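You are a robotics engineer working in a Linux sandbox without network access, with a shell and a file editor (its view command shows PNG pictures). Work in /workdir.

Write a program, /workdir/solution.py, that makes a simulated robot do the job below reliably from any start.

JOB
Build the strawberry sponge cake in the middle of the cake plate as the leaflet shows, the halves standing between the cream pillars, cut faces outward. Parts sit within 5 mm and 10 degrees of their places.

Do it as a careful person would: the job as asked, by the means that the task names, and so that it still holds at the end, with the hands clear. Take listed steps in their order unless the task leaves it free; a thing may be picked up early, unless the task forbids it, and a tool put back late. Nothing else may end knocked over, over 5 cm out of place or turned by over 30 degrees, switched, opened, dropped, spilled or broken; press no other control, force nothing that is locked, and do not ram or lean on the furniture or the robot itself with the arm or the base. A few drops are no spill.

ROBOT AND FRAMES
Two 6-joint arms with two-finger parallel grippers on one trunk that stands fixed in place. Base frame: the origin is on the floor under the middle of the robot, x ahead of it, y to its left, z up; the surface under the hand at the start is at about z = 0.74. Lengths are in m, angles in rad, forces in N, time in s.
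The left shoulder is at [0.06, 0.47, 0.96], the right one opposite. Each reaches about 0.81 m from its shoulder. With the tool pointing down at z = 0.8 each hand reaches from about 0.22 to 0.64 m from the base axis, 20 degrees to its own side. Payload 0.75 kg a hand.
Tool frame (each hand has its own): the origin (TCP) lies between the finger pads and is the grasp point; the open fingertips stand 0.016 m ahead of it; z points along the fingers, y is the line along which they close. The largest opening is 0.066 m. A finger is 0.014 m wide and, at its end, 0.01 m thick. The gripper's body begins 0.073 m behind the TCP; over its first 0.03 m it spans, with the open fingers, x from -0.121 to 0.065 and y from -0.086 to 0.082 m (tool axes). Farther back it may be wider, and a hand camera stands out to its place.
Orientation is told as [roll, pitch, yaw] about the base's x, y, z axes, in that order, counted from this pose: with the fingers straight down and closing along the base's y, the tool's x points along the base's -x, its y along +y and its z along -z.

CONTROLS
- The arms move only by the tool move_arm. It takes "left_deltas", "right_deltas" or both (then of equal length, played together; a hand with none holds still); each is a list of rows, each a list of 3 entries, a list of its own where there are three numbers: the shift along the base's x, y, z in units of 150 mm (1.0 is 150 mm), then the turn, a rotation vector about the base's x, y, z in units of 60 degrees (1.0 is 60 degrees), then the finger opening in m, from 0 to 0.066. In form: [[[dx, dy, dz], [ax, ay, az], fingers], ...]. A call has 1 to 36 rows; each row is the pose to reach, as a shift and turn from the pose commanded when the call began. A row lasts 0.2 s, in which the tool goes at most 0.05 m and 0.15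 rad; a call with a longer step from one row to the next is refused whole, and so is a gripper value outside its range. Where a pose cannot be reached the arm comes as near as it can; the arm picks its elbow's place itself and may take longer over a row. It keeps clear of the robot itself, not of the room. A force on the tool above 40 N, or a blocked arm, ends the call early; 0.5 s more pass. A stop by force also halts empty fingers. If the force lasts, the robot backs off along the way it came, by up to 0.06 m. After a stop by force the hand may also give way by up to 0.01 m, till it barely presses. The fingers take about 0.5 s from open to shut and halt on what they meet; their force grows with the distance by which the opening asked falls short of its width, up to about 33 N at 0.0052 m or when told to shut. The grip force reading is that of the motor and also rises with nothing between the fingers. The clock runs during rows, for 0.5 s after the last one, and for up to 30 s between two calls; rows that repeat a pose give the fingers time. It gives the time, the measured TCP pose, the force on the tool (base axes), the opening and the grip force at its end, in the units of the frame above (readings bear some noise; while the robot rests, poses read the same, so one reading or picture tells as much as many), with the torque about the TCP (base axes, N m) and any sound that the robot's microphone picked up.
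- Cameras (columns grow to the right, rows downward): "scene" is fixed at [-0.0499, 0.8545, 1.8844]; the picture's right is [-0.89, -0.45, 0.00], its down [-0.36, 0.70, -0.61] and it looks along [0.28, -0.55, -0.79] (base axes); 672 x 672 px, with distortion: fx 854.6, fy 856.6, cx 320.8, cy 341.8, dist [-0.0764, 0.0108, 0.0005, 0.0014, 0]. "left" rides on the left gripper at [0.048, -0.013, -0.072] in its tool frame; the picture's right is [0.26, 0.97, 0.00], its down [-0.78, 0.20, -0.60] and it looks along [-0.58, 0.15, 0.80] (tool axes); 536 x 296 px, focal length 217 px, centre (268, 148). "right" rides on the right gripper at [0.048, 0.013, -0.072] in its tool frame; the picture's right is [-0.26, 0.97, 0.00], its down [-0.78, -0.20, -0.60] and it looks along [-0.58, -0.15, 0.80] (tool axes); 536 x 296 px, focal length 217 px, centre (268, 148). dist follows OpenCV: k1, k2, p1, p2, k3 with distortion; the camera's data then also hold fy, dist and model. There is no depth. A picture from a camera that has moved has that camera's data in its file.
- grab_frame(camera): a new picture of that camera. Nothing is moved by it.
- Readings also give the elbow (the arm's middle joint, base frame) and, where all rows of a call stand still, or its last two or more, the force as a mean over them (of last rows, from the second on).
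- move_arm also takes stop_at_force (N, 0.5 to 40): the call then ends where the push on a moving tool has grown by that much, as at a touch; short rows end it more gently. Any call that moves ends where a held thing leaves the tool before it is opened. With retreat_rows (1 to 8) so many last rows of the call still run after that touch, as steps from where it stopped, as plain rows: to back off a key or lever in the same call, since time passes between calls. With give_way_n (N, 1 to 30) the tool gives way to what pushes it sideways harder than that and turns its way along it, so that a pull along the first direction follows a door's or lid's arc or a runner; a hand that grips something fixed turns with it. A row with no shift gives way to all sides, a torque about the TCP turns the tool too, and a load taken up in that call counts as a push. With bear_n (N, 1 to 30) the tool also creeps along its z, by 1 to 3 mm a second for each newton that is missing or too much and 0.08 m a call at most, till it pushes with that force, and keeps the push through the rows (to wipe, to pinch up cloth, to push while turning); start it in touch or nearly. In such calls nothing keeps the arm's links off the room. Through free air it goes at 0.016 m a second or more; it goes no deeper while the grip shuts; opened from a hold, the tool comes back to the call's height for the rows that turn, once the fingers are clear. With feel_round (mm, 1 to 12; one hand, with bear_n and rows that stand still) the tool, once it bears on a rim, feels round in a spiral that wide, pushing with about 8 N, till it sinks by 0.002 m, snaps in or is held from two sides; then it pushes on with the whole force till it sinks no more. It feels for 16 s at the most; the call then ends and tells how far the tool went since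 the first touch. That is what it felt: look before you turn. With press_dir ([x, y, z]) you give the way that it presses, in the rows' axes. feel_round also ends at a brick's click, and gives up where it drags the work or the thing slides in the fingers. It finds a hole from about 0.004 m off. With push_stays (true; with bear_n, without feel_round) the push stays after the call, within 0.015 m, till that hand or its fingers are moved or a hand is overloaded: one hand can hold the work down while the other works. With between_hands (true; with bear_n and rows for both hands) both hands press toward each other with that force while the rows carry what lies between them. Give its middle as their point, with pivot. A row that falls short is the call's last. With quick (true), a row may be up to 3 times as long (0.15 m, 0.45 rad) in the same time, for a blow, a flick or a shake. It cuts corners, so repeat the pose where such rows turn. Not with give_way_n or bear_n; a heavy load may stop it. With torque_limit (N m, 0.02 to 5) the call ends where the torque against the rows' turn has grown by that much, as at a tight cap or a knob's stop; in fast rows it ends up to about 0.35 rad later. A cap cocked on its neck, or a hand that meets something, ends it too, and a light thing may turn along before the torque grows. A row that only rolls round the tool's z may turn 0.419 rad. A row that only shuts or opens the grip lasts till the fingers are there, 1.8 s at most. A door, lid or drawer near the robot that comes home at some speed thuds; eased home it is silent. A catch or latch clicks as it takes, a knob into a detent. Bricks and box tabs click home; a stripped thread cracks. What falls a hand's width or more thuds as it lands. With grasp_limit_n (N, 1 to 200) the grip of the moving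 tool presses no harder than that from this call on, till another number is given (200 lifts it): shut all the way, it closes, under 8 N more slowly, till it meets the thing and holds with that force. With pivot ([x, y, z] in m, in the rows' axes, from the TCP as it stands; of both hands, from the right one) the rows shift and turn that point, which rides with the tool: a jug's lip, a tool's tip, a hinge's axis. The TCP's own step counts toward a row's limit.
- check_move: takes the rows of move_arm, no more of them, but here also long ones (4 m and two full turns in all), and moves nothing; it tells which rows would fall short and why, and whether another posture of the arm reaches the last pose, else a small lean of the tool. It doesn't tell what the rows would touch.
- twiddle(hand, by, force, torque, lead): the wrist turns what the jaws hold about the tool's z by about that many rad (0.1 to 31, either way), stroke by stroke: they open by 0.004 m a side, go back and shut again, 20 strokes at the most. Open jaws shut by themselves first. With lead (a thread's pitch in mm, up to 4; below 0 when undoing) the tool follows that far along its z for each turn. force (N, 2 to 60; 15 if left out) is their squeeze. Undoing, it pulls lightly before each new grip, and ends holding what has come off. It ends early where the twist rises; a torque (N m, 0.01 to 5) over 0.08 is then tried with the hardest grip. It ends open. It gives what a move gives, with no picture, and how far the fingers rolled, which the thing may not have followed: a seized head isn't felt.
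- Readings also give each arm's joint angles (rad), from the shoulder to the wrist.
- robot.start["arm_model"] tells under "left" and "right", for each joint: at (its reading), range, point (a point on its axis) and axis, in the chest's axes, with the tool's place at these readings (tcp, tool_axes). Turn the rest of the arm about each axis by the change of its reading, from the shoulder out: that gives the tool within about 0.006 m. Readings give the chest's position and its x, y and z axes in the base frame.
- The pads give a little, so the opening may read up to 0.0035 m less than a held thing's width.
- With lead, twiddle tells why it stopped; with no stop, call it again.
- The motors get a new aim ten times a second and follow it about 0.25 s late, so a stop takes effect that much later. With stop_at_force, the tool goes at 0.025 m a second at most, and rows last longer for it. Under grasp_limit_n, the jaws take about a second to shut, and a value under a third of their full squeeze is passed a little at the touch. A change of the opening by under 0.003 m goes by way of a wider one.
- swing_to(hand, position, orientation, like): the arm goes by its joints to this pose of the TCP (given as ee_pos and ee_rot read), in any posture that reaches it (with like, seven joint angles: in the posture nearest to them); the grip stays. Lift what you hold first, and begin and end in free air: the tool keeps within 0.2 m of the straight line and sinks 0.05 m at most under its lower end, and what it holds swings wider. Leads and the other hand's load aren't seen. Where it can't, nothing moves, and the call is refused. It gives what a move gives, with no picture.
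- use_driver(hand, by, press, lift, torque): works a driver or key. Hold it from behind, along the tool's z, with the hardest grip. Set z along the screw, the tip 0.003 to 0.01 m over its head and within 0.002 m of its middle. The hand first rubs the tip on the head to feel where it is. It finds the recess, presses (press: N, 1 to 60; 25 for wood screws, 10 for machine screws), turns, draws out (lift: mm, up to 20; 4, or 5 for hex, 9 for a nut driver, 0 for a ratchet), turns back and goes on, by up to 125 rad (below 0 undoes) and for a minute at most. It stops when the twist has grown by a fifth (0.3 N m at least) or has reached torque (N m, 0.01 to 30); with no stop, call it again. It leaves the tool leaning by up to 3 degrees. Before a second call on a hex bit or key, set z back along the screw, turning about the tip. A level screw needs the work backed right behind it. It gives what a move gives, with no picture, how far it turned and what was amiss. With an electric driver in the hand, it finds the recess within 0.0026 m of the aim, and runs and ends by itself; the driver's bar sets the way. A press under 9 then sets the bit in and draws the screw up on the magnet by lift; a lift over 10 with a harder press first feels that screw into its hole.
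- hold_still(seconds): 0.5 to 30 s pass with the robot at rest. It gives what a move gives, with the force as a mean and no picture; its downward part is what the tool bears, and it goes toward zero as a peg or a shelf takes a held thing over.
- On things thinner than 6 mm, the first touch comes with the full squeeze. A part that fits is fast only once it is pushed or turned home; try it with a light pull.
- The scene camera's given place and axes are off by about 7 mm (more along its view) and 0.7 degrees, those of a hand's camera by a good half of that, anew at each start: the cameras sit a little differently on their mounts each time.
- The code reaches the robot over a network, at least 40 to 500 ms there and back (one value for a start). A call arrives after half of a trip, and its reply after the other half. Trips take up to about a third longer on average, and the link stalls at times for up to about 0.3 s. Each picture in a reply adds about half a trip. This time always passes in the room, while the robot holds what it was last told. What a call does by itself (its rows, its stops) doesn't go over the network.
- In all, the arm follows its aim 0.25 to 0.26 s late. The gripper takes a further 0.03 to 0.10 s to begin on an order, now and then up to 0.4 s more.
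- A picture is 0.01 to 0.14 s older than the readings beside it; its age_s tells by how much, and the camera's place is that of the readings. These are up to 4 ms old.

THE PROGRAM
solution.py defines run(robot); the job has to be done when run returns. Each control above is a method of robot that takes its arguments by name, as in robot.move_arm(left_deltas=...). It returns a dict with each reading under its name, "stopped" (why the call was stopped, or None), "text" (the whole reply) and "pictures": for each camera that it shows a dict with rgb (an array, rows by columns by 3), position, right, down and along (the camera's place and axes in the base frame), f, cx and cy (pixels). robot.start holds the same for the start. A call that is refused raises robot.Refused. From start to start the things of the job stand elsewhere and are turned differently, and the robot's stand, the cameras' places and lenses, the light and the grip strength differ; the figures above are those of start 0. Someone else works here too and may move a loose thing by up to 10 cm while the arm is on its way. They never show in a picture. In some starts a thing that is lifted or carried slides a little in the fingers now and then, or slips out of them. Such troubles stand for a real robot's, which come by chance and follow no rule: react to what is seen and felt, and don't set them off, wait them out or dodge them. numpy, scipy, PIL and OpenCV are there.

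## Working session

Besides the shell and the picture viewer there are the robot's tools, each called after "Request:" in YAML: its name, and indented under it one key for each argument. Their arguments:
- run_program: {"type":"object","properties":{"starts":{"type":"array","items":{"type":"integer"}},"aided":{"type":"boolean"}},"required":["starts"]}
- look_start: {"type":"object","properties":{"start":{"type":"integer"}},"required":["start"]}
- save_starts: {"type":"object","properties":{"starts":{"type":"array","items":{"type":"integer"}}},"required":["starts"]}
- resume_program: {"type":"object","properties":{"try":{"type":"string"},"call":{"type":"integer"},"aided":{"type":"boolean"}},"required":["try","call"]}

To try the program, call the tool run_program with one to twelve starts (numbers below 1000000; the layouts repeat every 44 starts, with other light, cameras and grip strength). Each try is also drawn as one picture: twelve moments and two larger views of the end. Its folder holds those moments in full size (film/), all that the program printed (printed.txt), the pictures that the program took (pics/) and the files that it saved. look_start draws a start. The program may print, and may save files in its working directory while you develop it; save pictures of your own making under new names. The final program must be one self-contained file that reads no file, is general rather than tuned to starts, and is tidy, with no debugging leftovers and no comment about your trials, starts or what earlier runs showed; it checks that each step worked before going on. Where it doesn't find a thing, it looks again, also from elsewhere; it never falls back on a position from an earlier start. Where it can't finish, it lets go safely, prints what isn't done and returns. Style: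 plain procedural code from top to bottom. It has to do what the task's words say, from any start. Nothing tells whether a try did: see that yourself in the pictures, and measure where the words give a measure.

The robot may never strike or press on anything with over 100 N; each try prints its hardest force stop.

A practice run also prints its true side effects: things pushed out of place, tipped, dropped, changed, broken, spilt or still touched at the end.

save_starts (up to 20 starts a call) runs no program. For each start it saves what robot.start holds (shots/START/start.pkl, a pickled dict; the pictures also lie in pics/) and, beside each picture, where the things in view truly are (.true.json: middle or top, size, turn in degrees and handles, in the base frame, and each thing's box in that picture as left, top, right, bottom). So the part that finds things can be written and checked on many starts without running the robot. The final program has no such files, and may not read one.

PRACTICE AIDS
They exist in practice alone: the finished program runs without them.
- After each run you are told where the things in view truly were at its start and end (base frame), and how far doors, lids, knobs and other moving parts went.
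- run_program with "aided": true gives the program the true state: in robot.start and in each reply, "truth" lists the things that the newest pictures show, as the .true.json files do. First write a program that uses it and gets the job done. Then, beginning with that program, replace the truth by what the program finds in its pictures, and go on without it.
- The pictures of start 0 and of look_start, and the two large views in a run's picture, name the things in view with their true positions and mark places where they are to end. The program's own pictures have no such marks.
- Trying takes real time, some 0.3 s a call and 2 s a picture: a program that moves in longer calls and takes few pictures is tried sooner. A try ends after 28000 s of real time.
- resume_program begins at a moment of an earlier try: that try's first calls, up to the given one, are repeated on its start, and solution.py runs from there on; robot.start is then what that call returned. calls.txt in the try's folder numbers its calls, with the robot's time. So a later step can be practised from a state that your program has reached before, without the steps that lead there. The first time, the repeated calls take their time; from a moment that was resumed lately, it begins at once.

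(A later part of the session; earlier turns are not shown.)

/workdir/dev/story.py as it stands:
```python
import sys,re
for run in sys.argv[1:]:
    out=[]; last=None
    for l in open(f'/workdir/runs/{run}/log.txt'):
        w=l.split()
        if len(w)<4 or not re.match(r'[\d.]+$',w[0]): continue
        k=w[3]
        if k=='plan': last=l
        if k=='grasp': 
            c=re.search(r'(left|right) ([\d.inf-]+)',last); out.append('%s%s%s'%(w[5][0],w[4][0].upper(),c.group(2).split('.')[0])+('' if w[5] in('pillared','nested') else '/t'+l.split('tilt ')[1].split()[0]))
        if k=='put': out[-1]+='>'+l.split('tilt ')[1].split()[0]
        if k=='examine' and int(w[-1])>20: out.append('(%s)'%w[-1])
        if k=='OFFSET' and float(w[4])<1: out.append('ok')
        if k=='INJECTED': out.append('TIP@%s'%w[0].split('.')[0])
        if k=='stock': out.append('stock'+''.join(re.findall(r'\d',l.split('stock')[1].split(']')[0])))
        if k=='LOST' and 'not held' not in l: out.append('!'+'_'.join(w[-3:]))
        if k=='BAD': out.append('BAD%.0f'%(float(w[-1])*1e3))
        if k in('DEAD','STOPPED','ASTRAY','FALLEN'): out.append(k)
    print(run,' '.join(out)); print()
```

Request:
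run_program:
  starts: [88,93,96,98,102,104,106,108,111,114,117,120]
  aided: true

```text
start 88: the program ran to its end; ended at 1910 s after 980 calls; force stops 0; side effects: none; picture: runs/020_start88/film.png
truly, at the start (base frame, m): cake plate middle [0.454, 0.0, 0.745], turned -1.0 degrees; pillared sponge middle [0.585, 0.365, 0.806], turned -90.0 degrees; nested sponge middle [0.566, -0.278, 0.797], turned -89.0 degrees; strawberry half middle [0.595, 0.255, 0.76], turned 47.0 degrees; strawberry half middle [0.324, 0.446, 0.756], turned 178.0 degrees; strawberry half middle [0.339, 0.516, 0.756], turned -61.0 degrees; strawberry half middle [0.318, 0.353, 0.756], turned 126.0 degrees; strawberry half middle [0.404, 0.465, 0.76], turned -169.0 degrees; hulled strawberry middle [0.367, -0.376, 0.76], turned -89.0 degrees; hulled strawberry middle [0.366, -0.31, 0.76], turned -42.0 degrees; hulled strawberry middle [0.365, -0.244, 0.76], turned 5.0 degrees; hulled strawberry middle [0.433, -0.375, 0.76], turned 52.0 degrees; hulled strawberry middle [0.432, -0.309, 0.76], turned 99.0 degrees; hulled strawberry middle [0.431, -0.243, 0.76], turned 146.0 degrees; flower pick middle [0.484, 0.266, 0.787], turned -90.0 degrees; sugar rose middle [0.623, -0.073, 0.753], turned 101.0 degrees
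truly, at the end (base frame, m): cake plate middle [0.454, -0.001, 0.745], turned -1.0 degrees; pillared sponge middle [0.455, 0.0, 0.782], turned 89.0 degrees; nested sponge middle [0.455, -0.001, 0.837], turned -91.0 degrees; strawberry half middle [0.401, 0.034, 0.796], turned 151.0 degrees; hulled strawberry middle [0.401, -0.001, 0.86], turned -89.0 degrees; hulled strawberry middle [0.426, -0.048, 0.86], turned -43.0 degrees; hulled strawberry middle [0.428, 0.048, 0.86], turned 4.0 degrees; hulled strawberry middle [0.482, 0.048, 0.86], turned 115.0 degrees; hulled strawberry middle [0.484, -0.05, 0.86], turned 101.0 degrees; hulled strawberry middle [0.513, -0.001, 0.86], turned 117.0 degrees; flower pick middle [0.455, 0.0, 0.831], turned -92.0 degrees; sugar rose middle [0.455, 0.0, 0.873], turned -15.0 degrees; filling tray middle [0.51, 0.364, 0.757], turned -90.0 degrees; topping tray middle [0.491, -0.279, 0.757], turned -89.0 degrees

start 93: the program ran to its end; ended at 2269 s after 970 calls; force stops 0; side effects: none; picture: runs/020_start93/film.png
truly, at the start (base frame, m): cake plate middle [0.367, 0.014, 0.745], turned 1.0 degrees; pillared sponge middle [0.485, 0.315, 0.806], turned -90.0 degrees; nested sponge middle [0.465, -0.261, 0.797], turned -90.0 degrees; strawberry half middle [0.353, 0.441, 0.76], turned -46.0 degrees; strawberry half middle [0.467, 0.206, 0.76], turned -133.0 degrees; strawberry half middle [0.558, 0.2, 0.76], turned -165.0 degrees; strawberry half middle [0.289, 0.508, 0.756], turned 114.0 degrees; strawberry half middle [0.28, 0.205, 0.76], turned -34.0 degrees; strawberry half middle [0.345, 0.242, 0.76], turned -167.0 degrees; hulled strawberry middle [0.265, -0.355, 0.76], turned -90.0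 degrees; hulled strawberry middle [0.265, -0.289, 0.76], turned -43.0 degrees; hulled strawberry middle [0.265, -0.223, 0.76], turned 4.0 degrees; hulled strawberry middle [0.331, -0.356, 0.76], turned 51.0 degrees; hulled strawberry middle [0.331, -0.29, 0.76], turned 98.0 degrees; hulled strawberry middle [0.331, -0.224, 0.76], turned 145.0 degrees; flower pick middle [0.384, 0.216, 0.787], turned -90.0 degrees
truly, at the end (base frame, m): cake plate middle [0.367, 0.014, 0.745], turned 1.0 degrees; pillared sponge middle [0.367, 0.013, 0.782], turned 30.0 degrees; nested sponge middle [0.369, 0.013, 0.837], turned -90.0 degrees; strawberry half middle [0.314, 0.045, 0.796], turned 150.0 degrees; strawberry half middle [0.369, 0.075, 0.796], turned 90.0 degrees; hulled strawberry middle [0.342, 0.061, 0.86], turned -106.0 degrees; hulled strawberry middle [0.313, 0.014, 0.86], turned -44.0 degrees; hulled strawberry middle [0.397, 0.061, 0.86], turned -28.0 degrees; hulled strawberry middle [0.342, -0.036, 0.86], turned 51.0 degrees; hulled strawberry middle [0.398, -0.036, 0.86], turned 104.0 degrees; hulled strawberry middle [0.427, 0.012, 0.86], turned -154.0 degrees; flower pick middle [0.369, 0.013, 0.831], turned -86.0 degrees; sugar rose middle [0.37, 0.013, 0.873], turned -75.0 degrees; filling tray middle [0.41, 0.315, 0.757], turned -90.0 degrees; topping tray middle [0.39, -0.261, 0.757], turned -90.0 degrees

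start 96: the program ran to its end; ended at 1894 s after 994 calls; force stops 0; side effects: none; picture: runs/020_start96/film.png
truly, at the start (base frame, m): cake plate middle [0.483, -0.058, 0.745], turned 3.0 degrees; pillared sponge middle [0.585, 0.215, 0.806], turned -90.0 degrees; nested sponge middle [0.568, -0.369, 0.797], turned -89.0 degrees; strawberry half middle [0.528, 0.375, 0.756], turned 96.0 degrees; strawberry half middle [0.422, 0.282, 0.76], turned 72.0 degrees; strawberry half middle [0.318, 0.131, 0.756], turned -172.0 degrees; strawberry half middle [0.442, 0.109, 0.76], turned 129.0 degrees; strawberry half middle [0.561, 0.333, 0.76], turned 68.0 degrees; hulled strawberry middle [0.369, -0.466, 0.76], turned -89.0 degrees; hulled strawberry middle [0.369, -0.4, 0.76], turned -42.0 degrees; hulled strawberry middle [0.368, -0.334, 0.76], turned 5.0 degrees; hulled strawberry middle [0.435, -0.465, 0.76], turned 52.0 degrees; hulled strawberry middle [0.435, -0.399, 0.76], turned 99.0 degrees; hulled strawberry middle [0.434, -0.333, 0.76], turned 146.0 degrees; flower pick middle [0.484, 0.116, 0.787], turned -90.0 degrees; sugar rose middle [0.379, -0.267, 0.757], turned 44.0 degrees
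truly, at the end (base frame, m): cake plate middle [0.483, -0.058, 0.745], turned 3.0 degrees; pillared sponge middle [0.484, -0.059, 0.782], turned 150.0 degrees; nested sponge middle [0.485, -0.06, 0.837], turned -89.0 degrees; strawberry half middle [0.483, 0.002, 0.796], turned 91.0 degrees; hulled strawberry middle [0.456, -0.108, 0.86], turned -90.0 degrees; hulled strawberry middle [0.428, -0.059, 0.86], turned -43.0 degrees; hulled strawberry middle [0.512, -0.108, 0.86], turned 5.0 degrees; hulled strawberry middle [0.455, -0.011, 0.86], turned 48.0 degrees; hulled strawberry middle [0.539, -0.059, 0.86], turned 84.0 degrees; hulled strawberry middle [0.513, -0.011, 0.86], turned -142.0 degrees; flower pick middle [0.485, -0.059, 0.831], turned -83.0 degrees; sugar rose middle [0.485, -0.06, 0.873], turned 92.0 degrees; topping tray middle [0.493, -0.37, 0.757], turned -89.0 degrees

start 98: the program ran to its end; ended at 1364 s after 703 calls; force stops 0; side effects: none; picture: runs/020_start98/film.png
truly, at the start (base frame, m): cake plate middle [0.457, 0.016, 0.745], turned 5.0 degrees; pillared sponge middle [0.585, 0.315, 0.806], turned -90.0 degrees; nested sponge middle [0.563, -0.322, 0.797], turned -90.0 degrees; strawberry half middle [0.312, 0.253, 0.756], turned 48.0 degrees; strawberry half middle [0.356, 0.212, 0.76], turned 165.0 degrees; strawberry half middle [0.358, 0.337, 0.76], turned -96.0 degrees; strawberry half middle [0.357, 0.413, 0.76], turned -160.0 degrees; strawberry half middle [0.397, 0.203, 0.76], turned -58.0 degrees; strawberry half middle [0.315, 0.361, 0.756], turned -26.0 degrees; hulled strawberry middle [0.362, -0.415, 0.76], turned -90.0 degrees; hulled strawberry middle [0.378, -0.354, 0.76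], turned 133.0 degrees; hulled strawberry middle [0.363, -0.283, 0.76], turned 4.0 degrees; hulled strawberry middle [0.428, -0.416, 0.76], turned 51.0 degrees; hulled strawberry middle [0.429, -0.35, 0.76], turned 98.0 degrees; hulled strawberry middle [0.429, -0.284, 0.76], turned 145.0 degrees; flower pick middle [0.484, 0.215, 0.787], turned -90.0 degrees
truly, at the end (base frame, m): cake plate middle [0.458, 0.016, 0.745], turned 5.0 degrees; pillared sponge middle [0.457, 0.015, 0.782], turned 151.0 degrees; nested sponge middle [0.457, 0.015, 0.837], turned -89.0 degrees; strawberry half middle [0.403, 0.047, 0.796], turned 151.0 degrees; strawberry half middle [0.401, -0.017, 0.796], turned -149.0 degrees; strawberry half middle [0.457, 0.078, 0.796], turned 90.0 degrees; hulled strawberry middle [0.485, 0.065, 0.86], turned -135.0 degrees; hulled strawberry middle [0.429, 0.063, 0.86], turned 138.0 degrees; hulled strawberry middle [0.401, 0.014, 0.86], turned 3.0 degrees; hulled strawberry middle [0.43, -0.033, 0.86], turned 49.0 degrees; hulled strawberry middle [0.486, -0.032, 0.86], turned 98.0 degrees; hulled strawberry middle [0.512, 0.016, 0.86], turned 115.0 degrees; flower pick middle [0.457, 0.015, 0.831], turned -81.0 degrees; sugar rose middle [0.456, 0.015, 0.873], turned -103.0 degrees; topping tray middle [0.488, -0.321, 0.757], turned -90.0 degrees; filling tray middle [0.509, 0.315, 0.757], turned -90.0 degrees

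start 102: the program ran to its end; ended at 2579 s after 1510 calls; force stops 1, the hardest at 40 N; side effects: sc lower on the floor; sc half3 on the floor; sc half4 on the floor; sc half5 on the floor; picture: runs/020_start102/film.png
truly, at the start (base frame, m): cake plate middle [0.566, -0.002, 0.745], turned -6.0 degrees; pillared sponge middle [0.685, 0.315, 0.806], turned -90.0 degrees; nested sponge middle [0.682, -0.287, 0.797], turned -91.0 degrees; strawberry half middle [0.414, 0.239, 0.756], turned 40.0 degrees; strawberry half middle [0.487, 0.381, 0.76], turned -102.0 degrees; strawberry half middle [0.444, 0.504, 0.756], turned 69.0 degrees; strawberry half middle [0.421, 0.425, 0.756], turned 65.0 degrees; strawberry half middle [0.505, 0.209, 0.76], turned -174.0 degrees; strawberry half middle [0.71, 0.193, 0.76], turned 135.0 degrees; hulled strawberry middle [0.48, -0.378, 0.76], turned -91.0 degrees; hulled strawberry middle [0.481, -0.312, 0.76], turned -44.0 degrees; hulled strawberry middle [0.482, -0.246, 0.76], turned 3.0 degrees; hulled strawberry middle [0.546, -0.38, 0.76], turned 50.0 degrees; hulled strawberry middle [0.547, -0.314, 0.76], turned 97.0 degrees; hulled strawberry middle [0.548, -0.248, 0.76], turned 144.0 degrees; flower pick middle [0.584, 0.216, 0.787], turned -90.0 degrees
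truly, at the end (base frame, m): cake plate middle [0.567, -0.002, 0.745], turned -6.0 degrees; pillared sponge middle [0.189, -0.626, 0.032], turned 177.0 degrees; nested sponge middle [0.682, -0.287, 0.797], turned -91.0 degrees; strawberry half middle [0.65, -0.402, 0.76], turned -179.0 degrees; strawberry half middle [0.549, -0.341, 0.75], turned 63.0 degrees; strawberry half middle [0.386, -0.53, 0.008], turned 13.0 degrees; strawberry half middle [0.212, -0.577, 0.036], turned -16.0 degrees; strawberry half middle [0.441, 0.001, 0.746], turned -130.0 degrees; hulled strawberry middle [0.48, -0.378, 0.76], turned -91.0 degrees; hulled strawberry middle [0.481, -0.312, 0.76], turned -44.0 degrees; hulled strawberry middle [0.483, -0.246, 0.76], turned 3.0 degrees; hulled strawberry middle [0.544, -0.383, 0.76], turned 47.0 degrees; hulled strawberry middle [0.547, -0.313, 0.76], turned 97.0 degrees; hulled strawberry middle [0.549, -0.248, 0.76], turned 144.0 degrees; flower pick middle [0.585, 0.215, 0.787], turned -90.0 degrees; sugar rose middle [0.526, -0.49, 0.753], turned 69.0 degrees
Not done: pillared sponge, half, nested sponge, berry, pick, rose. Reason: the pillared sponge cannot be found.

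start 104: the program ran to its end; ended at 1777 s after 873 calls; force stops 0; side effects: none; picture: runs/020_start104/film.png
truly, at the start (base frame, m): cake plate middle [0.426, -0.095, 0.745], turned 0.0 degrees; pillared sponge middle [0.566, 0.211, 0.806], turned -88.0 degrees; nested sponge middle [0.573, -0.389, 0.797], turned -91.0 degrees; strawberry half middle [0.552, 0.102, 0.76], turned 72.0 degrees; strawberry half middle [0.452, 0.22, 0.76], turned -11.0 degrees; strawberry half middle [0.459, 0.173, 0.76], turned -139.0 degrees; strawberry half middle [0.336, 0.259, 0.76], turned 161.0 degrees; strawberry half middle [0.386, 0.395, 0.756], turned 113.0 degrees; strawberry half middle [0.342, 0.078, 0.76], turned 74.0 degrees; hulled strawberry middle [0.371, -0.48, 0.76], turned -91.0 degrees; hulled strawberry middle [0.372, -0.414, 0.76], turned -44.0 degrees; hulled strawberry middle [0.374, -0.348, 0.76], turned 3.0 degrees; hulled strawberry middle [0.437, -0.481, 0.76], turned 50.0 degrees; hulled strawberry middle [0.438, -0.415, 0.76], turned 97.0 degrees; hulled strawberry middle [0.44, -0.349, 0.76], turned 144.0 degrees; flower pick middle [0.468, 0.108, 0.787], turned -88.0 degrees
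truly, at the end (base frame, m): cake plate middle [0.426, -0.095, 0.745], turned 0.0 degrees; pillared sponge middle [0.425, -0.094, 0.782], turned 89.0 degrees; nested sponge middle [0.425, -0.094, 0.837], turned -91.0 degrees; strawberry half middle [0.371, -0.064, 0.796], turned 150.0 degrees; strawberry half middle [0.423, -0.155, 0.796], turned -91.0 degrees; strawberry half middle [0.426, -0.032, 0.796], turned 89.0 degrees; hulled strawberry middle [0.398, -0.045, 0.86], turned -102.0 degrees; hulled strawberry middle [0.453, -0.143, 0.86], turned -44.0 degrees; hulled strawberry middle [0.369, -0.094, 0.86], turned 3.0 degrees; hulled strawberry middle [0.454, -0.047, 0.86], turned 48.0 degrees; hulled strawberry middle [0.482, -0.096, 0.86], turned 97.0 degrees; hulled strawberry middle [0.398, -0.143, 0.86], turned 40.0 degrees; flower pick middle [0.425, -0.095, 0.831], turned -95.0 degrees; sugar rose middle [0.424, -0.094, 0.873], turned 25.0 degrees; topping tray middle [0.498, -0.387, 0.757], turned -91.0 degrees

start 106: the program ran to its end; ended at 1434 s after 724 calls; force stops 0; side effects: none; picture: runs/020_start106/film.png
truly, at the start (base frame, m): cake plate middle [0.456, -0.035, 0.745], turned -1.0 degrees; pillared sponge middle [0.469, 0.269, 0.806], turned -93.0 degrees; nested sponge middle [0.485, -0.345, 0.797], turned -90.0 degrees; strawberry half middle [0.334, 0.28, 0.76], turned -4.0 degrees; strawberry half middle [0.349, 0.347, 0.76], turned 26.0 degrees; strawberry half middle [0.344, 0.469, 0.756], turned -120.0 degrees; strawberry half middle [0.444, 0.395, 0.76], turned -106.0 degrees; strawberry half middle [0.469, 0.143, 0.76], turned 125.0 degrees; strawberry half middle [0.386, 0.396, 0.76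], turned -120.0 degrees; hulled strawberry middle [0.285, -0.44, 0.76], turned -90.0 degrees; hulled strawberry middle [0.285, -0.374, 0.76], turned -43.0 degrees; hulled strawberry middle [0.285, -0.308, 0.76], turned 4.0 degrees; hulled strawberry middle [0.351, -0.44, 0.76], turned 51.0 degrees; hulled strawberry middle [0.351, -0.374, 0.76], turned 98.0 degrees; hulled strawberry middle [0.351, -0.308, 0.76], turned 145.0 degrees; flower pick middle [0.363, 0.176, 0.787], turned -93.0 degrees
truly, at the end (base frame, m): cake plate middle [0.456, -0.035, 0.745], turned -1.0 degrees; pillared sponge middle [0.456, -0.036, 0.782], turned 150.0 degrees; nested sponge middle [0.455, -0.038, 0.837], turned -91.0 degrees; strawberry half middle [0.401, -0.006, 0.796], turned 149.0 degrees; hulled strawberry middle [0.426, -0.085, 0.86], turned -90.0 degrees; hulled strawberry middle [0.399, -0.036, 0.86], turned -44.0 degrees; hulled strawberry middle [0.427, 0.012, 0.86], turned -26.0 degrees; hulled strawberry middle [0.484, 0.01, 0.86], turned 35.0 degrees; hulled strawberry middle [0.483, -0.087, 0.86], turned 125.0 degrees; hulled strawberry middle [0.512, -0.039, 0.86], turned 101.0 degrees; flower pick middle [0.455, -0.037, 0.831], turned -76.0 degrees; sugar rose middle [0.456, -0.037, 0.873], turned -116.0 degrees; topping tray middle [0.41, -0.345, 0.757], turned -90.0 degrees; filling tray middle [0.394, 0.274, 0.757], turned -93.0 degrees

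start 108: the program ran to its end; ended at 1947 s after 932 calls; force stops 0; side effects: none; picture: runs/020_start108/film.png
truly, at the start (base frame, m): cake plate middle [0.497, 0.104, 0.745], turned 4.0 degrees; pillared sponge middle [0.585, 0.415, 0.806], turned -90.0 degrees; nested sponge middle [0.571, -0.244, 0.797], turned -94.0 degrees; strawberry half middle [0.482, 0.384, 0.76], turned -18.0 degrees; strawberry half middle [0.32, 0.474, 0.756], turned -56.0 degrees; strawberry half middle [0.661, 0.182, 0.756], turned -15.0 degrees; strawberry half middle [0.572, 0.288, 0.76], turned 133.0 degrees; strawberry half middle [0.389, 0.459, 0.76], turned -175.0 degrees; strawberry half middle [0.548, 0.62, 0.756], turned 63.0 degrees; hulled strawberry middle [0.365, -0.326, 0.76], turned -94.0 degrees; hulled strawberry middle [0.369, -0.26, 0.76], turned -47.0 degrees; hulled strawberry middle [0.374, -0.194, 0.76], turned 0.0 degrees; hulled strawberry middle [0.431, -0.33, 0.76], turned 47.0 degrees; hulled strawberry middle [0.435, -0.264, 0.76], turned 94.0 degrees; hulled strawberry middle [0.439, -0.199, 0.76], turned 141.0 degrees; flower pick middle [0.484, 0.316, 0.787], turned -90.0 degrees
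truly, at the end (base frame, m): cake plate middle [0.497, 0.104, 0.745], turned 4.0 degrees; pillared sponge middle [0.498, 0.103, 0.782], turned 31.0 degrees; nested sponge middle [0.497, 0.104, 0.837], turned -90.0 degrees; strawberry half middle [0.445, 0.134, 0.796], turned 150.0 degrees; hulled strawberry middle [0.44, 0.103, 0.86], turned -123.0 degrees; hulled strawberry middle [0.47, 0.152, 0.86], turned 22.0 degrees; hulled strawberry middle [0.469, 0.054, 0.86], turned -30.0 degrees; hulled strawberry middle [0.525, 0.151, 0.86], turned 32.0 degrees; hulled strawberry middle [0.525, 0.054, 0.86], turned 64.0 degrees; hulled strawberry middle [0.554, 0.103, 0.86], turned 141.0 degrees; flower pick middle [0.498, 0.104, 0.831], turned -85.0 degrees; sugar rose middle [0.498, 0.105, 0.873], turned -167.0 degrees; filling tray middle [0.51, 0.415, 0.757], turned -90.0 degrees

start 111: the program ran to its end; ended at 2903 s after 1415 calls; force stops 0; side effects: sc pick is still touched; picture: runs/020_start111/film.png
truly, at the start (base frame, m): cake plate middle [0.547, -0.083, 0.745], turned 2.0 degrees; pillared sponge middle [0.585, 0.265, 0.806], turned -90.0 degrees; nested sponge middle [0.569, -0.355, 0.797], turned -89.0 degrees; strawberry half middle [0.32, 0.264, 0.756], turned -14.0 degrees; strawberry half middle [0.387, 0.182, 0.76], turned -141.0 degrees; strawberry half middle [0.315, 0.2, 0.756], turned 14.0 degrees; strawberry half middle [0.451, 0.141, 0.76], turned 166.0 degrees; strawberry half middle [0.381, 0.444, 0.756], turned -155.0 degrees; strawberry half middle [0.427, 0.448, 0.756], turned 130.0 degrees; hulled strawberry middle [0.371, -0.454, 0.76], turned -89.0 degrees; hulled strawberry middle [0.37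, -0.388, 0.76], turned -42.0 degrees; hulled strawberry middle [0.368, -0.322, 0.76], turned 5.0 degrees; hulled strawberry middle [0.434, -0.441, 0.76], turned -45.0 degrees; hulled strawberry middle [0.436, -0.387, 0.76], turned 99.0 degrees; hulled strawberry middle [0.434, -0.321, 0.76], turned 146.0 degrees; flower pick middle [0.484, 0.165, 0.787], turned -90.0 degrees
truly, at the end (base frame, m): cake plate middle [0.547, -0.083, 0.745], turned 2.0 degrees; pillared sponge middle [0.546, -0.083, 0.782], turned 150.0 degrees; nested sponge middle [0.548, -0.084, 0.837], turned -89.0 degrees; hulled strawberry middle [0.491, -0.085, 0.86], turned 106.0 degrees; hulled strawberry middle [0.576, -0.133, 0.86], turned -26.0 degrees; hulled strawberry middle [0.52, -0.036, 0.86], turned -45.0 degrees; hulled strawberry middle [0.605, -0.083, 0.86], turned 85.0 degrees; hulled strawberry middle [0.574, -0.036, 0.86], turned 117.0 degrees; flower pick middle [0.508, -0.044, 0.945], turned 91.0 degrees; sugar rose middle [0.358, -0.153, 0.769], turned 81.0 degrees; cake leaflet middle [0.792, -0.04, 0.873], turned -90.0 degrees; filling tray middle [0.51, 0.265, 0.757], turned -90.0 degrees; topping tray middle [0.494, -0.357, 0.757], turned -89.0 degrees
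dev time limit

start 114: the program ran to its end; ended at 1862 s after 879 calls; force stops 0; side effects: none; picture: runs/020_start114/film.png
truly, at the start (base frame, m): cake plate middle [0.588, -0.021, 0.745], turned 3.0 degrees; pillared sponge middle [0.619, 0.27, 0.806], turned -91.0 degrees; nested sponge middle [0.619, -0.316, 0.797], turned -91.0 degrees; strawberry half middle [0.464, 0.241, 0.76], turned 45.0 degrees; strawberry half middle [0.403, 0.168, 0.76], turned -148.0 degrees; strawberry half middle [0.475, 0.296, 0.76], turned -83.0 degrees; strawberry half middle [0.606, 0.152, 0.76], turned 180.0 degrees; strawberry half middle [0.444, 0.181, 0.76], turned 162.0 degrees; strawberry half middle [0.512, 0.47, 0.756], turned -69.0 degrees; hulled strawberry middle [0.418, -0.409, 0.76], turned -91.0 degrees; hulled strawberry middle [0.419, -0.343, 0.76], turned -44.0 degrees; hulled strawberry middle [0.419, -0.279, 0.76], turned 6.0 degrees; hulled strawberry middle [0.484, -0.41, 0.76], turned 50.0 degrees; hulled strawberry middle [0.485, -0.344, 0.76], turned 97.0 degrees; hulled strawberry middle [0.485, -0.278, 0.76], turned 144.0 degrees; flower pick middle [0.517, 0.172, 0.787], turned -91.0 degrees
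truly, at the end (base frame, m): cake plate middle [0.588, -0.021, 0.745], turned 3.0 degrees; pillared sponge middle [0.588, -0.02, 0.782], turned 150.0 degrees; nested sponge middle [0.589, -0.019, 0.837], turned -90.0 degrees; hulled strawberry middle [0.532, -0.018, 0.86], turned -111.0 degrees; hulled strawberry middle [0.56, 0.028, 0.86], turned -75.0 degrees; hulled strawberry middle [0.561, -0.068, 0.86], turned -69.0 degrees; hulled strawberry middle [0.644, -0.018, 0.86], turned 5.0 degrees; hulled strawberry middle [0.616, 0.03, 0.86], turned 52.0 degrees; hulled strawberry middle [0.616, -0.067, 0.86], turned 114.0 degrees; sugar rose middle [0.587, -0.019, 0.873], turned 70.0 degrees

start 117: the program ran to its end; ended at 2007 s after 980 calls; force stops 0; side effects: none; picture: runs/020_start117/film.png
truly, at the start (base frame, m): cake plate middle [0.518, -0.119, 0.745], turned 0.0 degrees; pillared sponge middle [0.635, 0.215, 0.806], turned -90.0 degrees; nested sponge middle [0.633, -0.398, 0.797], turned -90.0 degrees; strawberry half middle [0.623, 0.107, 0.76], turned 104.0 degrees; strawberry half middle [0.391, 0.025, 0.756], turned -156.0 degrees; strawberry half middle [0.692, 0.106, 0.76], turned 130.0 degrees; strawberry half middle [0.478, 0.277, 0.76], turned 63.0 degrees; strawberry half middle [0.502, 0.193, 0.76], turned 77.0 degrees; strawberry half middle [0.423, 0.12, 0.76], turned -165.0 degrees; hulled strawberry middle [0.432, -0.492, 0.76], turned -90.0 degrees; hulled strawberry middle [0.433, -0.426, 0.76], turned -43.0 degrees; hulled strawberry middle [0.446, -0.369, 0.76], turned 101.0 degrees; hulled strawberry middle [0.498, -0.492, 0.76], turned 51.0 degrees; hulled strawberry middle [0.499, -0.426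, 0.76], turned 98.0 degrees; hulled strawberry middle [0.499, -0.36, 0.76], turned 145.0 degrees; flower pick middle [0.534, 0.116, 0.787], turned -90.0 degrees
truly, at the end (base frame, m): cake plate middle [0.518, -0.119, 0.745], turned 0.0 degrees; pillared sponge middle [0.519, -0.12, 0.782], turned 91.0 degrees; nested sponge middle [0.519, -0.12, 0.837], turned -90.0 degrees; strawberry half middle [0.521, -0.182, 0.796], turned -89.0 degrees; strawberry half middle [0.466, -0.152, 0.796], turned -150.0 degrees; hulled strawberry middle [0.489, -0.169, 0.86], turned -95.0 degrees; hulled strawberry middle [0.462, -0.122, 0.86], turned -43.0 degrees; hulled strawberry middle [0.49, -0.073, 0.86], turned 102.0 degrees; hulled strawberry middle [0.573, -0.12, 0.86], turned 50.0 degrees; hulled strawberry middle [0.547, -0.167, 0.86], turned 99.0 degrees; hulled strawberry middle [0.546, -0.071, 0.86], turned 145.0 degrees; flower pick middle [0.519, -0.121, 0.831], turned -9.0 degrees; sugar rose middle [0.52, -0.121, 0.873], turned -126.0 degrees; topping tray middle [0.558, -0.397, 0.757], turned -90.0 degrees

start 120: the program ran to its end; ended at 2237 s after 1171 calls; force stops 0; side effects: none; picture: runs/020_start120/film.png
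truly, at the start (base frame, m): cake plate middle [0.535, 0.04, 0.745], turned 0.0 degrees; pillared sponge middle [0.585, 0.315, 0.806], turned -90.0 degrees; nested sponge middle [0.58, -0.266, 0.797], turned -89.0 degrees; strawberry half middle [0.323, 0.267, 0.756], turned -157.0 degrees; strawberry half middle [0.486, 0.426, 0.76], turned -121.0 degrees; strawberry half middle [0.311, 0.499, 0.756], turned 37.0 degrees; strawberry half middle [0.44, 0.503, 0.756], turned -57.0 degrees; strawberry half middle [0.462, 0.362, 0.76], turned 36.0 degrees; strawberry half middle [0.372, 0.504, 0.756], turned -147.0 degrees; hulled strawberry middle [0.382, -0.364, 0.76], turned -89.0 degrees; hulled strawberry middle [0.381, -0.298, 0.76], turned -42.0 degrees; hulled strawberry middle [0.448, -0.363, 0.76], turned 52.0 degrees; hulled strawberry middle [0.447, -0.297, 0.76], turned 99.0 degrees; hulled strawberry middle [0.445, -0.231, 0.76], turned 146.0 degrees; flower pick middle [0.484, 0.216, 0.787], turned -90.0 degrees; sugar rose middle [0.312, -0.388, 0.753], turned 14.0 degrees
truly, at the end (base frame, m): cake plate middle [0.535, 0.039, 0.745], turned 0.0 degrees; pillared sponge middle [0.535, 0.038, 0.782], turned 89.0 degrees; nested sponge middle [0.535, 0.038, 0.837], turned -88.0 degrees; hulled strawberry middle [0.504, 0.086, 0.86], turned -117.0 degrees; hulled strawberry middle [0.56, 0.088, 0.86], turned -42.0 degrees; hulled strawberry middle [0.48, 0.037, 0.86], turned -22.0 degrees; hulled strawberry middle [0.51, -0.012, 0.86], turned 56.0 degrees; hulled strawberry middle [0.565, -0.007, 0.86], turned 72.0 degrees; hulled strawberry middle [0.59, 0.042, 0.86], turned -164.0 degrees; flower pick middle [0.535, 0.039, 0.831], turned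 -1.0 degrees; sugar rose middle [0.536, 0.039, 0.873], turned -49.0 degrees; filling tray middle [0.51, 0.315, 0.757], turned -90.0 degrees
```

```bash
cd /workdir; python3 dev/story.py $(ls runs | grep ^020) | cut -c1-1100
```

```text
020_start102 stock0000 pL1>38 ok pR1>38 hL0/t0>0 ok hL1/t8 TIP@297 BAD1 stock0000 (108) hL1/t8>8 ok hL2/t8>8 ok hL2/t15>15 ok pL-0>30 hL2/t8>8 ok pL-0>30 hL11/t38>38 hL2/t8>8 ok pL-0>30 hL9/t40>57 hL1/t8>8 ok pR2>38 ok pR3>38 ok pR2>38 hL3/t15>15 ok pL-0>30 hL7/t15>15 ok pL-0>30 pL-0>30 pR3>38 ok pR3>38 ok (108) pR3>38 hL2/t0 TIP@1290 BAD0 stock0000 (108) hL37/t15 !round_the_half (108) hL27/t30>30 hL20/t15>15 !where_it_was stock1000 stock1000 stock0000 hR34/t30>30 hR26/t45>45 !into_its_place STOPPED ASTRAY DEAD FALLEN DEAD DEAD

020_start104 stock0000 pL1>30 ok pR0>0 hL0/t0 TIP@297 BAD0 stock0000 (108) hL0/t0>0 ok hL0/t0>0 ok hL2/t15>15 ok pR-5>0 hL2/t0>0 ok hL2/t8>8 ok pL-2>23 hL8/t48>49 hL0/t0>0 ok hL1/t8>8 ok pR0>8 ok nR0>8 ok nR0>8 ok bR0/t7>8 ok bR0/t7 TIP@1132 BAD0 stock0000 bR0/t8 TIP@1269 BAD0 stock0000 (82) bR4/t15>68 ok bR0/t7>8 ok bR0/t0>0 ok bR0/t0>0 ok bR0/t0>0 ok pL2/t30>31 ok (64) rR1/t12>50 ok

020_start106 stock0000 pL0>23 ok hL1/t0 TIP@224 BAD0 stock0000 hL1/t0>0 ok hL1/t7>8 ok pR-4>15 ok hL1/t0>0 ok hL2/t7>8 ok pR-4>15 ok hL2/t8>8 ok hL2/t8>8 ok pR0>8 ok nR0>8 ok bR1/t23>23 ok bR1/t23 TIP@938 BAD0 stock0000 bR1/t22>23 ok bR1/t15>15 ok bR0/t8>8 ok bR0/t0>0 ok bR0/t0>0 ok pL1/t22>22 ok (64) rR0/t34>23 ok

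020_start108 stock0000 pL0>8 ok hL0/t0>0 ok hL0/t0 TIP@274 BAD0 stock0000 hL0/t0>0 ok (90) hL1/t0>0 ok hL2/t8>8 ok hL2/t8>8 ok pL-5>8 ok hL7/t30>30 hL0/t0>0 ok hL15/t0>0 (90) hL9/t60>19 hL1/t8>8 ok nR2>45 ok bR2/t37>38 ok bR4/t8 TIP@1001 BAD0 stock0000 bR4/t8>8 bL1/t22 TIP@1185 BAD0 stock0000 (100) bL10/t15>15 (112) bR4/t7>8 bL1/t23>23 ok bR1/t30>30 ok bR4/t8>8 bL1/t7>8 ok bR2/t38>38 ok bL7/t7>7 (112) bL3/t44>68 ok pL0/t7>5 ok (64) rL1/t12>51 ok

020_start111 stock0000 pL6>45 pR0>23 ok pR0>23 ok pR0>23 ok pR0>23 ok hL3/t8>8 hR1/t8 TIP@419 BAD0 stock0000 (90) hL4/t0>0 hR1/t8>8 ok hL4/t0>0 hR1/t8>8 ok hR1/t8>8 ok hL4/t0>0 hR1/t7>8 ok pR-2>30 ok hL5/t8>8 hR1/t8 TIP@1027 BAD0 stock0000 (108) hR35/t8>8 (108) hL5/t23>23 hR0/t0>0 ok hR9/t52>27 hR1/t0>0 ok pR-1>15 ok hR13/t3>3 (108) hR8/t55>42 hR1/t8>8 ok nR1>15 ok bR1/t30>30 ok bR1/t30>30 ok bR1/t22>23 ok bR1/t15>15 ok bR0/t8 TIP@1843 BAD0 stock0000 bR0/t7 TIP@1977 BAD0 stock0000 (88) bR3/t58>30 ok bR0/t8>8 ok bR1/t8>8 ok pL3/t52 TIP@2265 BAD0 stock0000 (107) pL21/t54 BAD9 stock0000 (124) pL11/t0 BAD0 stock0000 (85) !pick_has_moved (120) pL26/t0 BAD10 stock0000 (85) pL11/t7 !round_the_pick (85) pL17/t7 !round_the_pick (85) pL23/t0 !round_the_pick (85) pL27/t10>10 (85) (85) pR2/t33

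020_start114 stock0000 pL2>45 ok pR1>38 hL3/t22>23 ok hL4/t22 TIP@368 BAD0 stock1000 stock0000 (108) hL4/t23>23 ok pL-2>38 hL3/t23>23 ok hL4/t23>23 ok pL0>38 hL9/t30>30 hL3/t23>23 ok pL0>38 hL16/t3>3 (108) hL11/t55>42 hL4/t23>23 ok pR2>38 ok nR2>45 ok bR3/t52>52 ok bR3/t52>52 ok bR2/t38>38 ok bR2/t45 TIP@1381 BAD0 stock0000 bR2/t45>45 ok bR1/t30>30 ok bR2/t23>23 ok pL2/t52>52 ok (164) rR5/t29>48 (64) rR0/t19>45 ok

020_start117 stock0000 (64) rR12/t53>53 (64) pL6>45 pR0>8 ok pR0>8 ok pR0>8 ok hR1/t8 TIP@413 BAD0 stock0000 hR3/t15>15 ok hL3/t15>15 hR0/t0>0 ok hL3/t15>15 hR0/t0>0 ok hL4/t15>15 hR1/t8>8 ok pR-5>8 ok hL7/t38>38 hR0/t0>0 ok hL9/t45>45 hL4/t15>15 hR1/t8>8 ok hR2/t8>8 ok nR0>8 ok bR1/t22>23 ok bR1/t15>15 ok bR0/t7>8 ok bR0/t8>8 ok bR0/t0 TIP@1520 BAD0 stock0000 bR0/t0>0 ok bR0/t0>0 ok pL3/t52 !into_its_place stock0000 (85) pL3/t33>55 ok (64) rL2/t14>58 ok

020_start120 stock0000 pL0>23 ok hL0/t0 TIP@212 BAD0 stock0000 hL0/t0>0 ok (108) hL1/t8>8 ok hL2/t15 TIP@432 BAD0 stock0000 (111) hL29/t30>30 (108) !where_it_was stock0000 hL2/t15>15 ok pL-0>30 ok hL5/t15>15 ok pL-0>30 ok hL10/t40>57 hL2/t15>15 ok pL-0>30 ok (108) hR14/t3>3 (108) (108) hL10/t40>57 hL2/t15>15 ok pL0>23 ok nR2>45 ok nL1>23 ok bR2/t38 TIP@1354 BAD0 stock0000 bR2/t37>38 ok bR4/t0>0 bL1/t38>38 ok bR1/t30>30 ok bR4/t7>8 bL1/t22>23 ok bR1/t30>30 ok bR3/t45>45 ok pL1/t22 TIP@1897 BAD0 stock0000 pL1/t23 !into_its_place stock0000 (85) pL4/t18>70 ok (64) rR1/t23>47 ok

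020_start88 stock0000 (64) rR7/t30>30 (64) pL0>15 ok pL0>15 ok pR0>23 ok hL0/t0>0 ok hL1/t0 TIP@417 BAD0 stock0000 hL1/t0>0 ok (90) hL2/t8>8 ok pL-2>23 ok hL3/t8>8 hL0/t0>0 ok hL3/t0>0 hL0/t0>0 ok pL-1>15 ok hL15/t0>0 (90) hL8/t60>19 hL0/t0>0 ok nR0>15 ok bR1/t30>30 ok bR1/t30 TIP@1138 BAD0 stock0000 !where_it_was stock0000 bR1/t30 TIP@1352 BAD0 stock0000 bR1/t15>15 ok bR0/t8>8 ok bR1/t22>23 ok bR0/t7>8 ok pL1/t15>14 ok rR0/t34>28 ok (100) (90) bL10/t15>15 (100) bL3/t40>60 ok

020_start93 stock0000 (64) rL6/t22>22 (64) pL0>0 ok hL0/t0>0 ok hL0/t0 ASTRAY TIP@363 BAD0 stock0000 (108) hL0/t0>0 ok hL0/t0>0 ok hL1/t0>0 ok hL2/t8>8 ok pL-5>0 ok hL8/t0>0 hL0/t0>0 ok hL12/t3>3 (108) hL8/t70>27 hL0/t0>0 ok pL0>0 ok nR0>8 ok bR1/t15 TIP@1170 BAD0 stock0000 (100) (92) (100) (92) bR5/t47 BAD36 stock0000 bR0/t0 TIP@1555 BAD0 stock0000 bR0/t0>0 ok bR1/t23>23 ok bR0/t0>0 ok bR0/t0>0 ok bR1/t15>15 ok pL0/t0>4 ok rL0/t34>29 ok (100) bL10/t8>8 (112) bL6/t52>49 bL1/t15>15 ok

020_start96 stock0000 pL1>38 ok pR0>8 hL0/t0 TIP@279 BAD0 stock0000 hL0/t0>0 ok hL1/t8>8 ok hL2/t15>15 ok hR1/t0>0 ok pR-4>15 hL2/t0>0 ok hL3/t15>15 ok pL-2>23 (90) hL10/t30>49 hR0/t0>0 ok pR0>15 ok pR0>15 pR0>15 ok pR0>8 ok nR0>8 ok bR1/t22 TIP@1160 BAD0 stock0000 bR1/t22>23 ok bR1/t15>15 ok bR0/t7>8 ok bR0/t0>0 ok bR0/t0>0 ok pL2/t37 TIP@1513 BAD0 stock0000 (85) pL3/t33>57 ok (64) rR0/t27>20 ok (100) (87) bL11/t30>30 (100) bL3/t48>52 ok

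020_start98 stock0000 (64) rL6/t22>22 (64) pL0>15 ok hL0/t0 TIP@277 BAD0 stock0000 hL0/t0>0 ok hL1/t8>8 ok hL1/t0>0 ok hL2/t15>15 ok pL-3>15 ok hL2/t8>8 ok hL2/t8>8 ok nR1>23 ok nL0>15 ok bR1/t30>30 ok bR1/t15>15 ok bR2/t37>38 ok bR0/t8>8 ok bR1/t15>15 ok bR1/t30 TIP@1092 BAD0 stock0000 bR1/t30>30 ok pL1/t15>9 ok rL0/t27>39 ok
```

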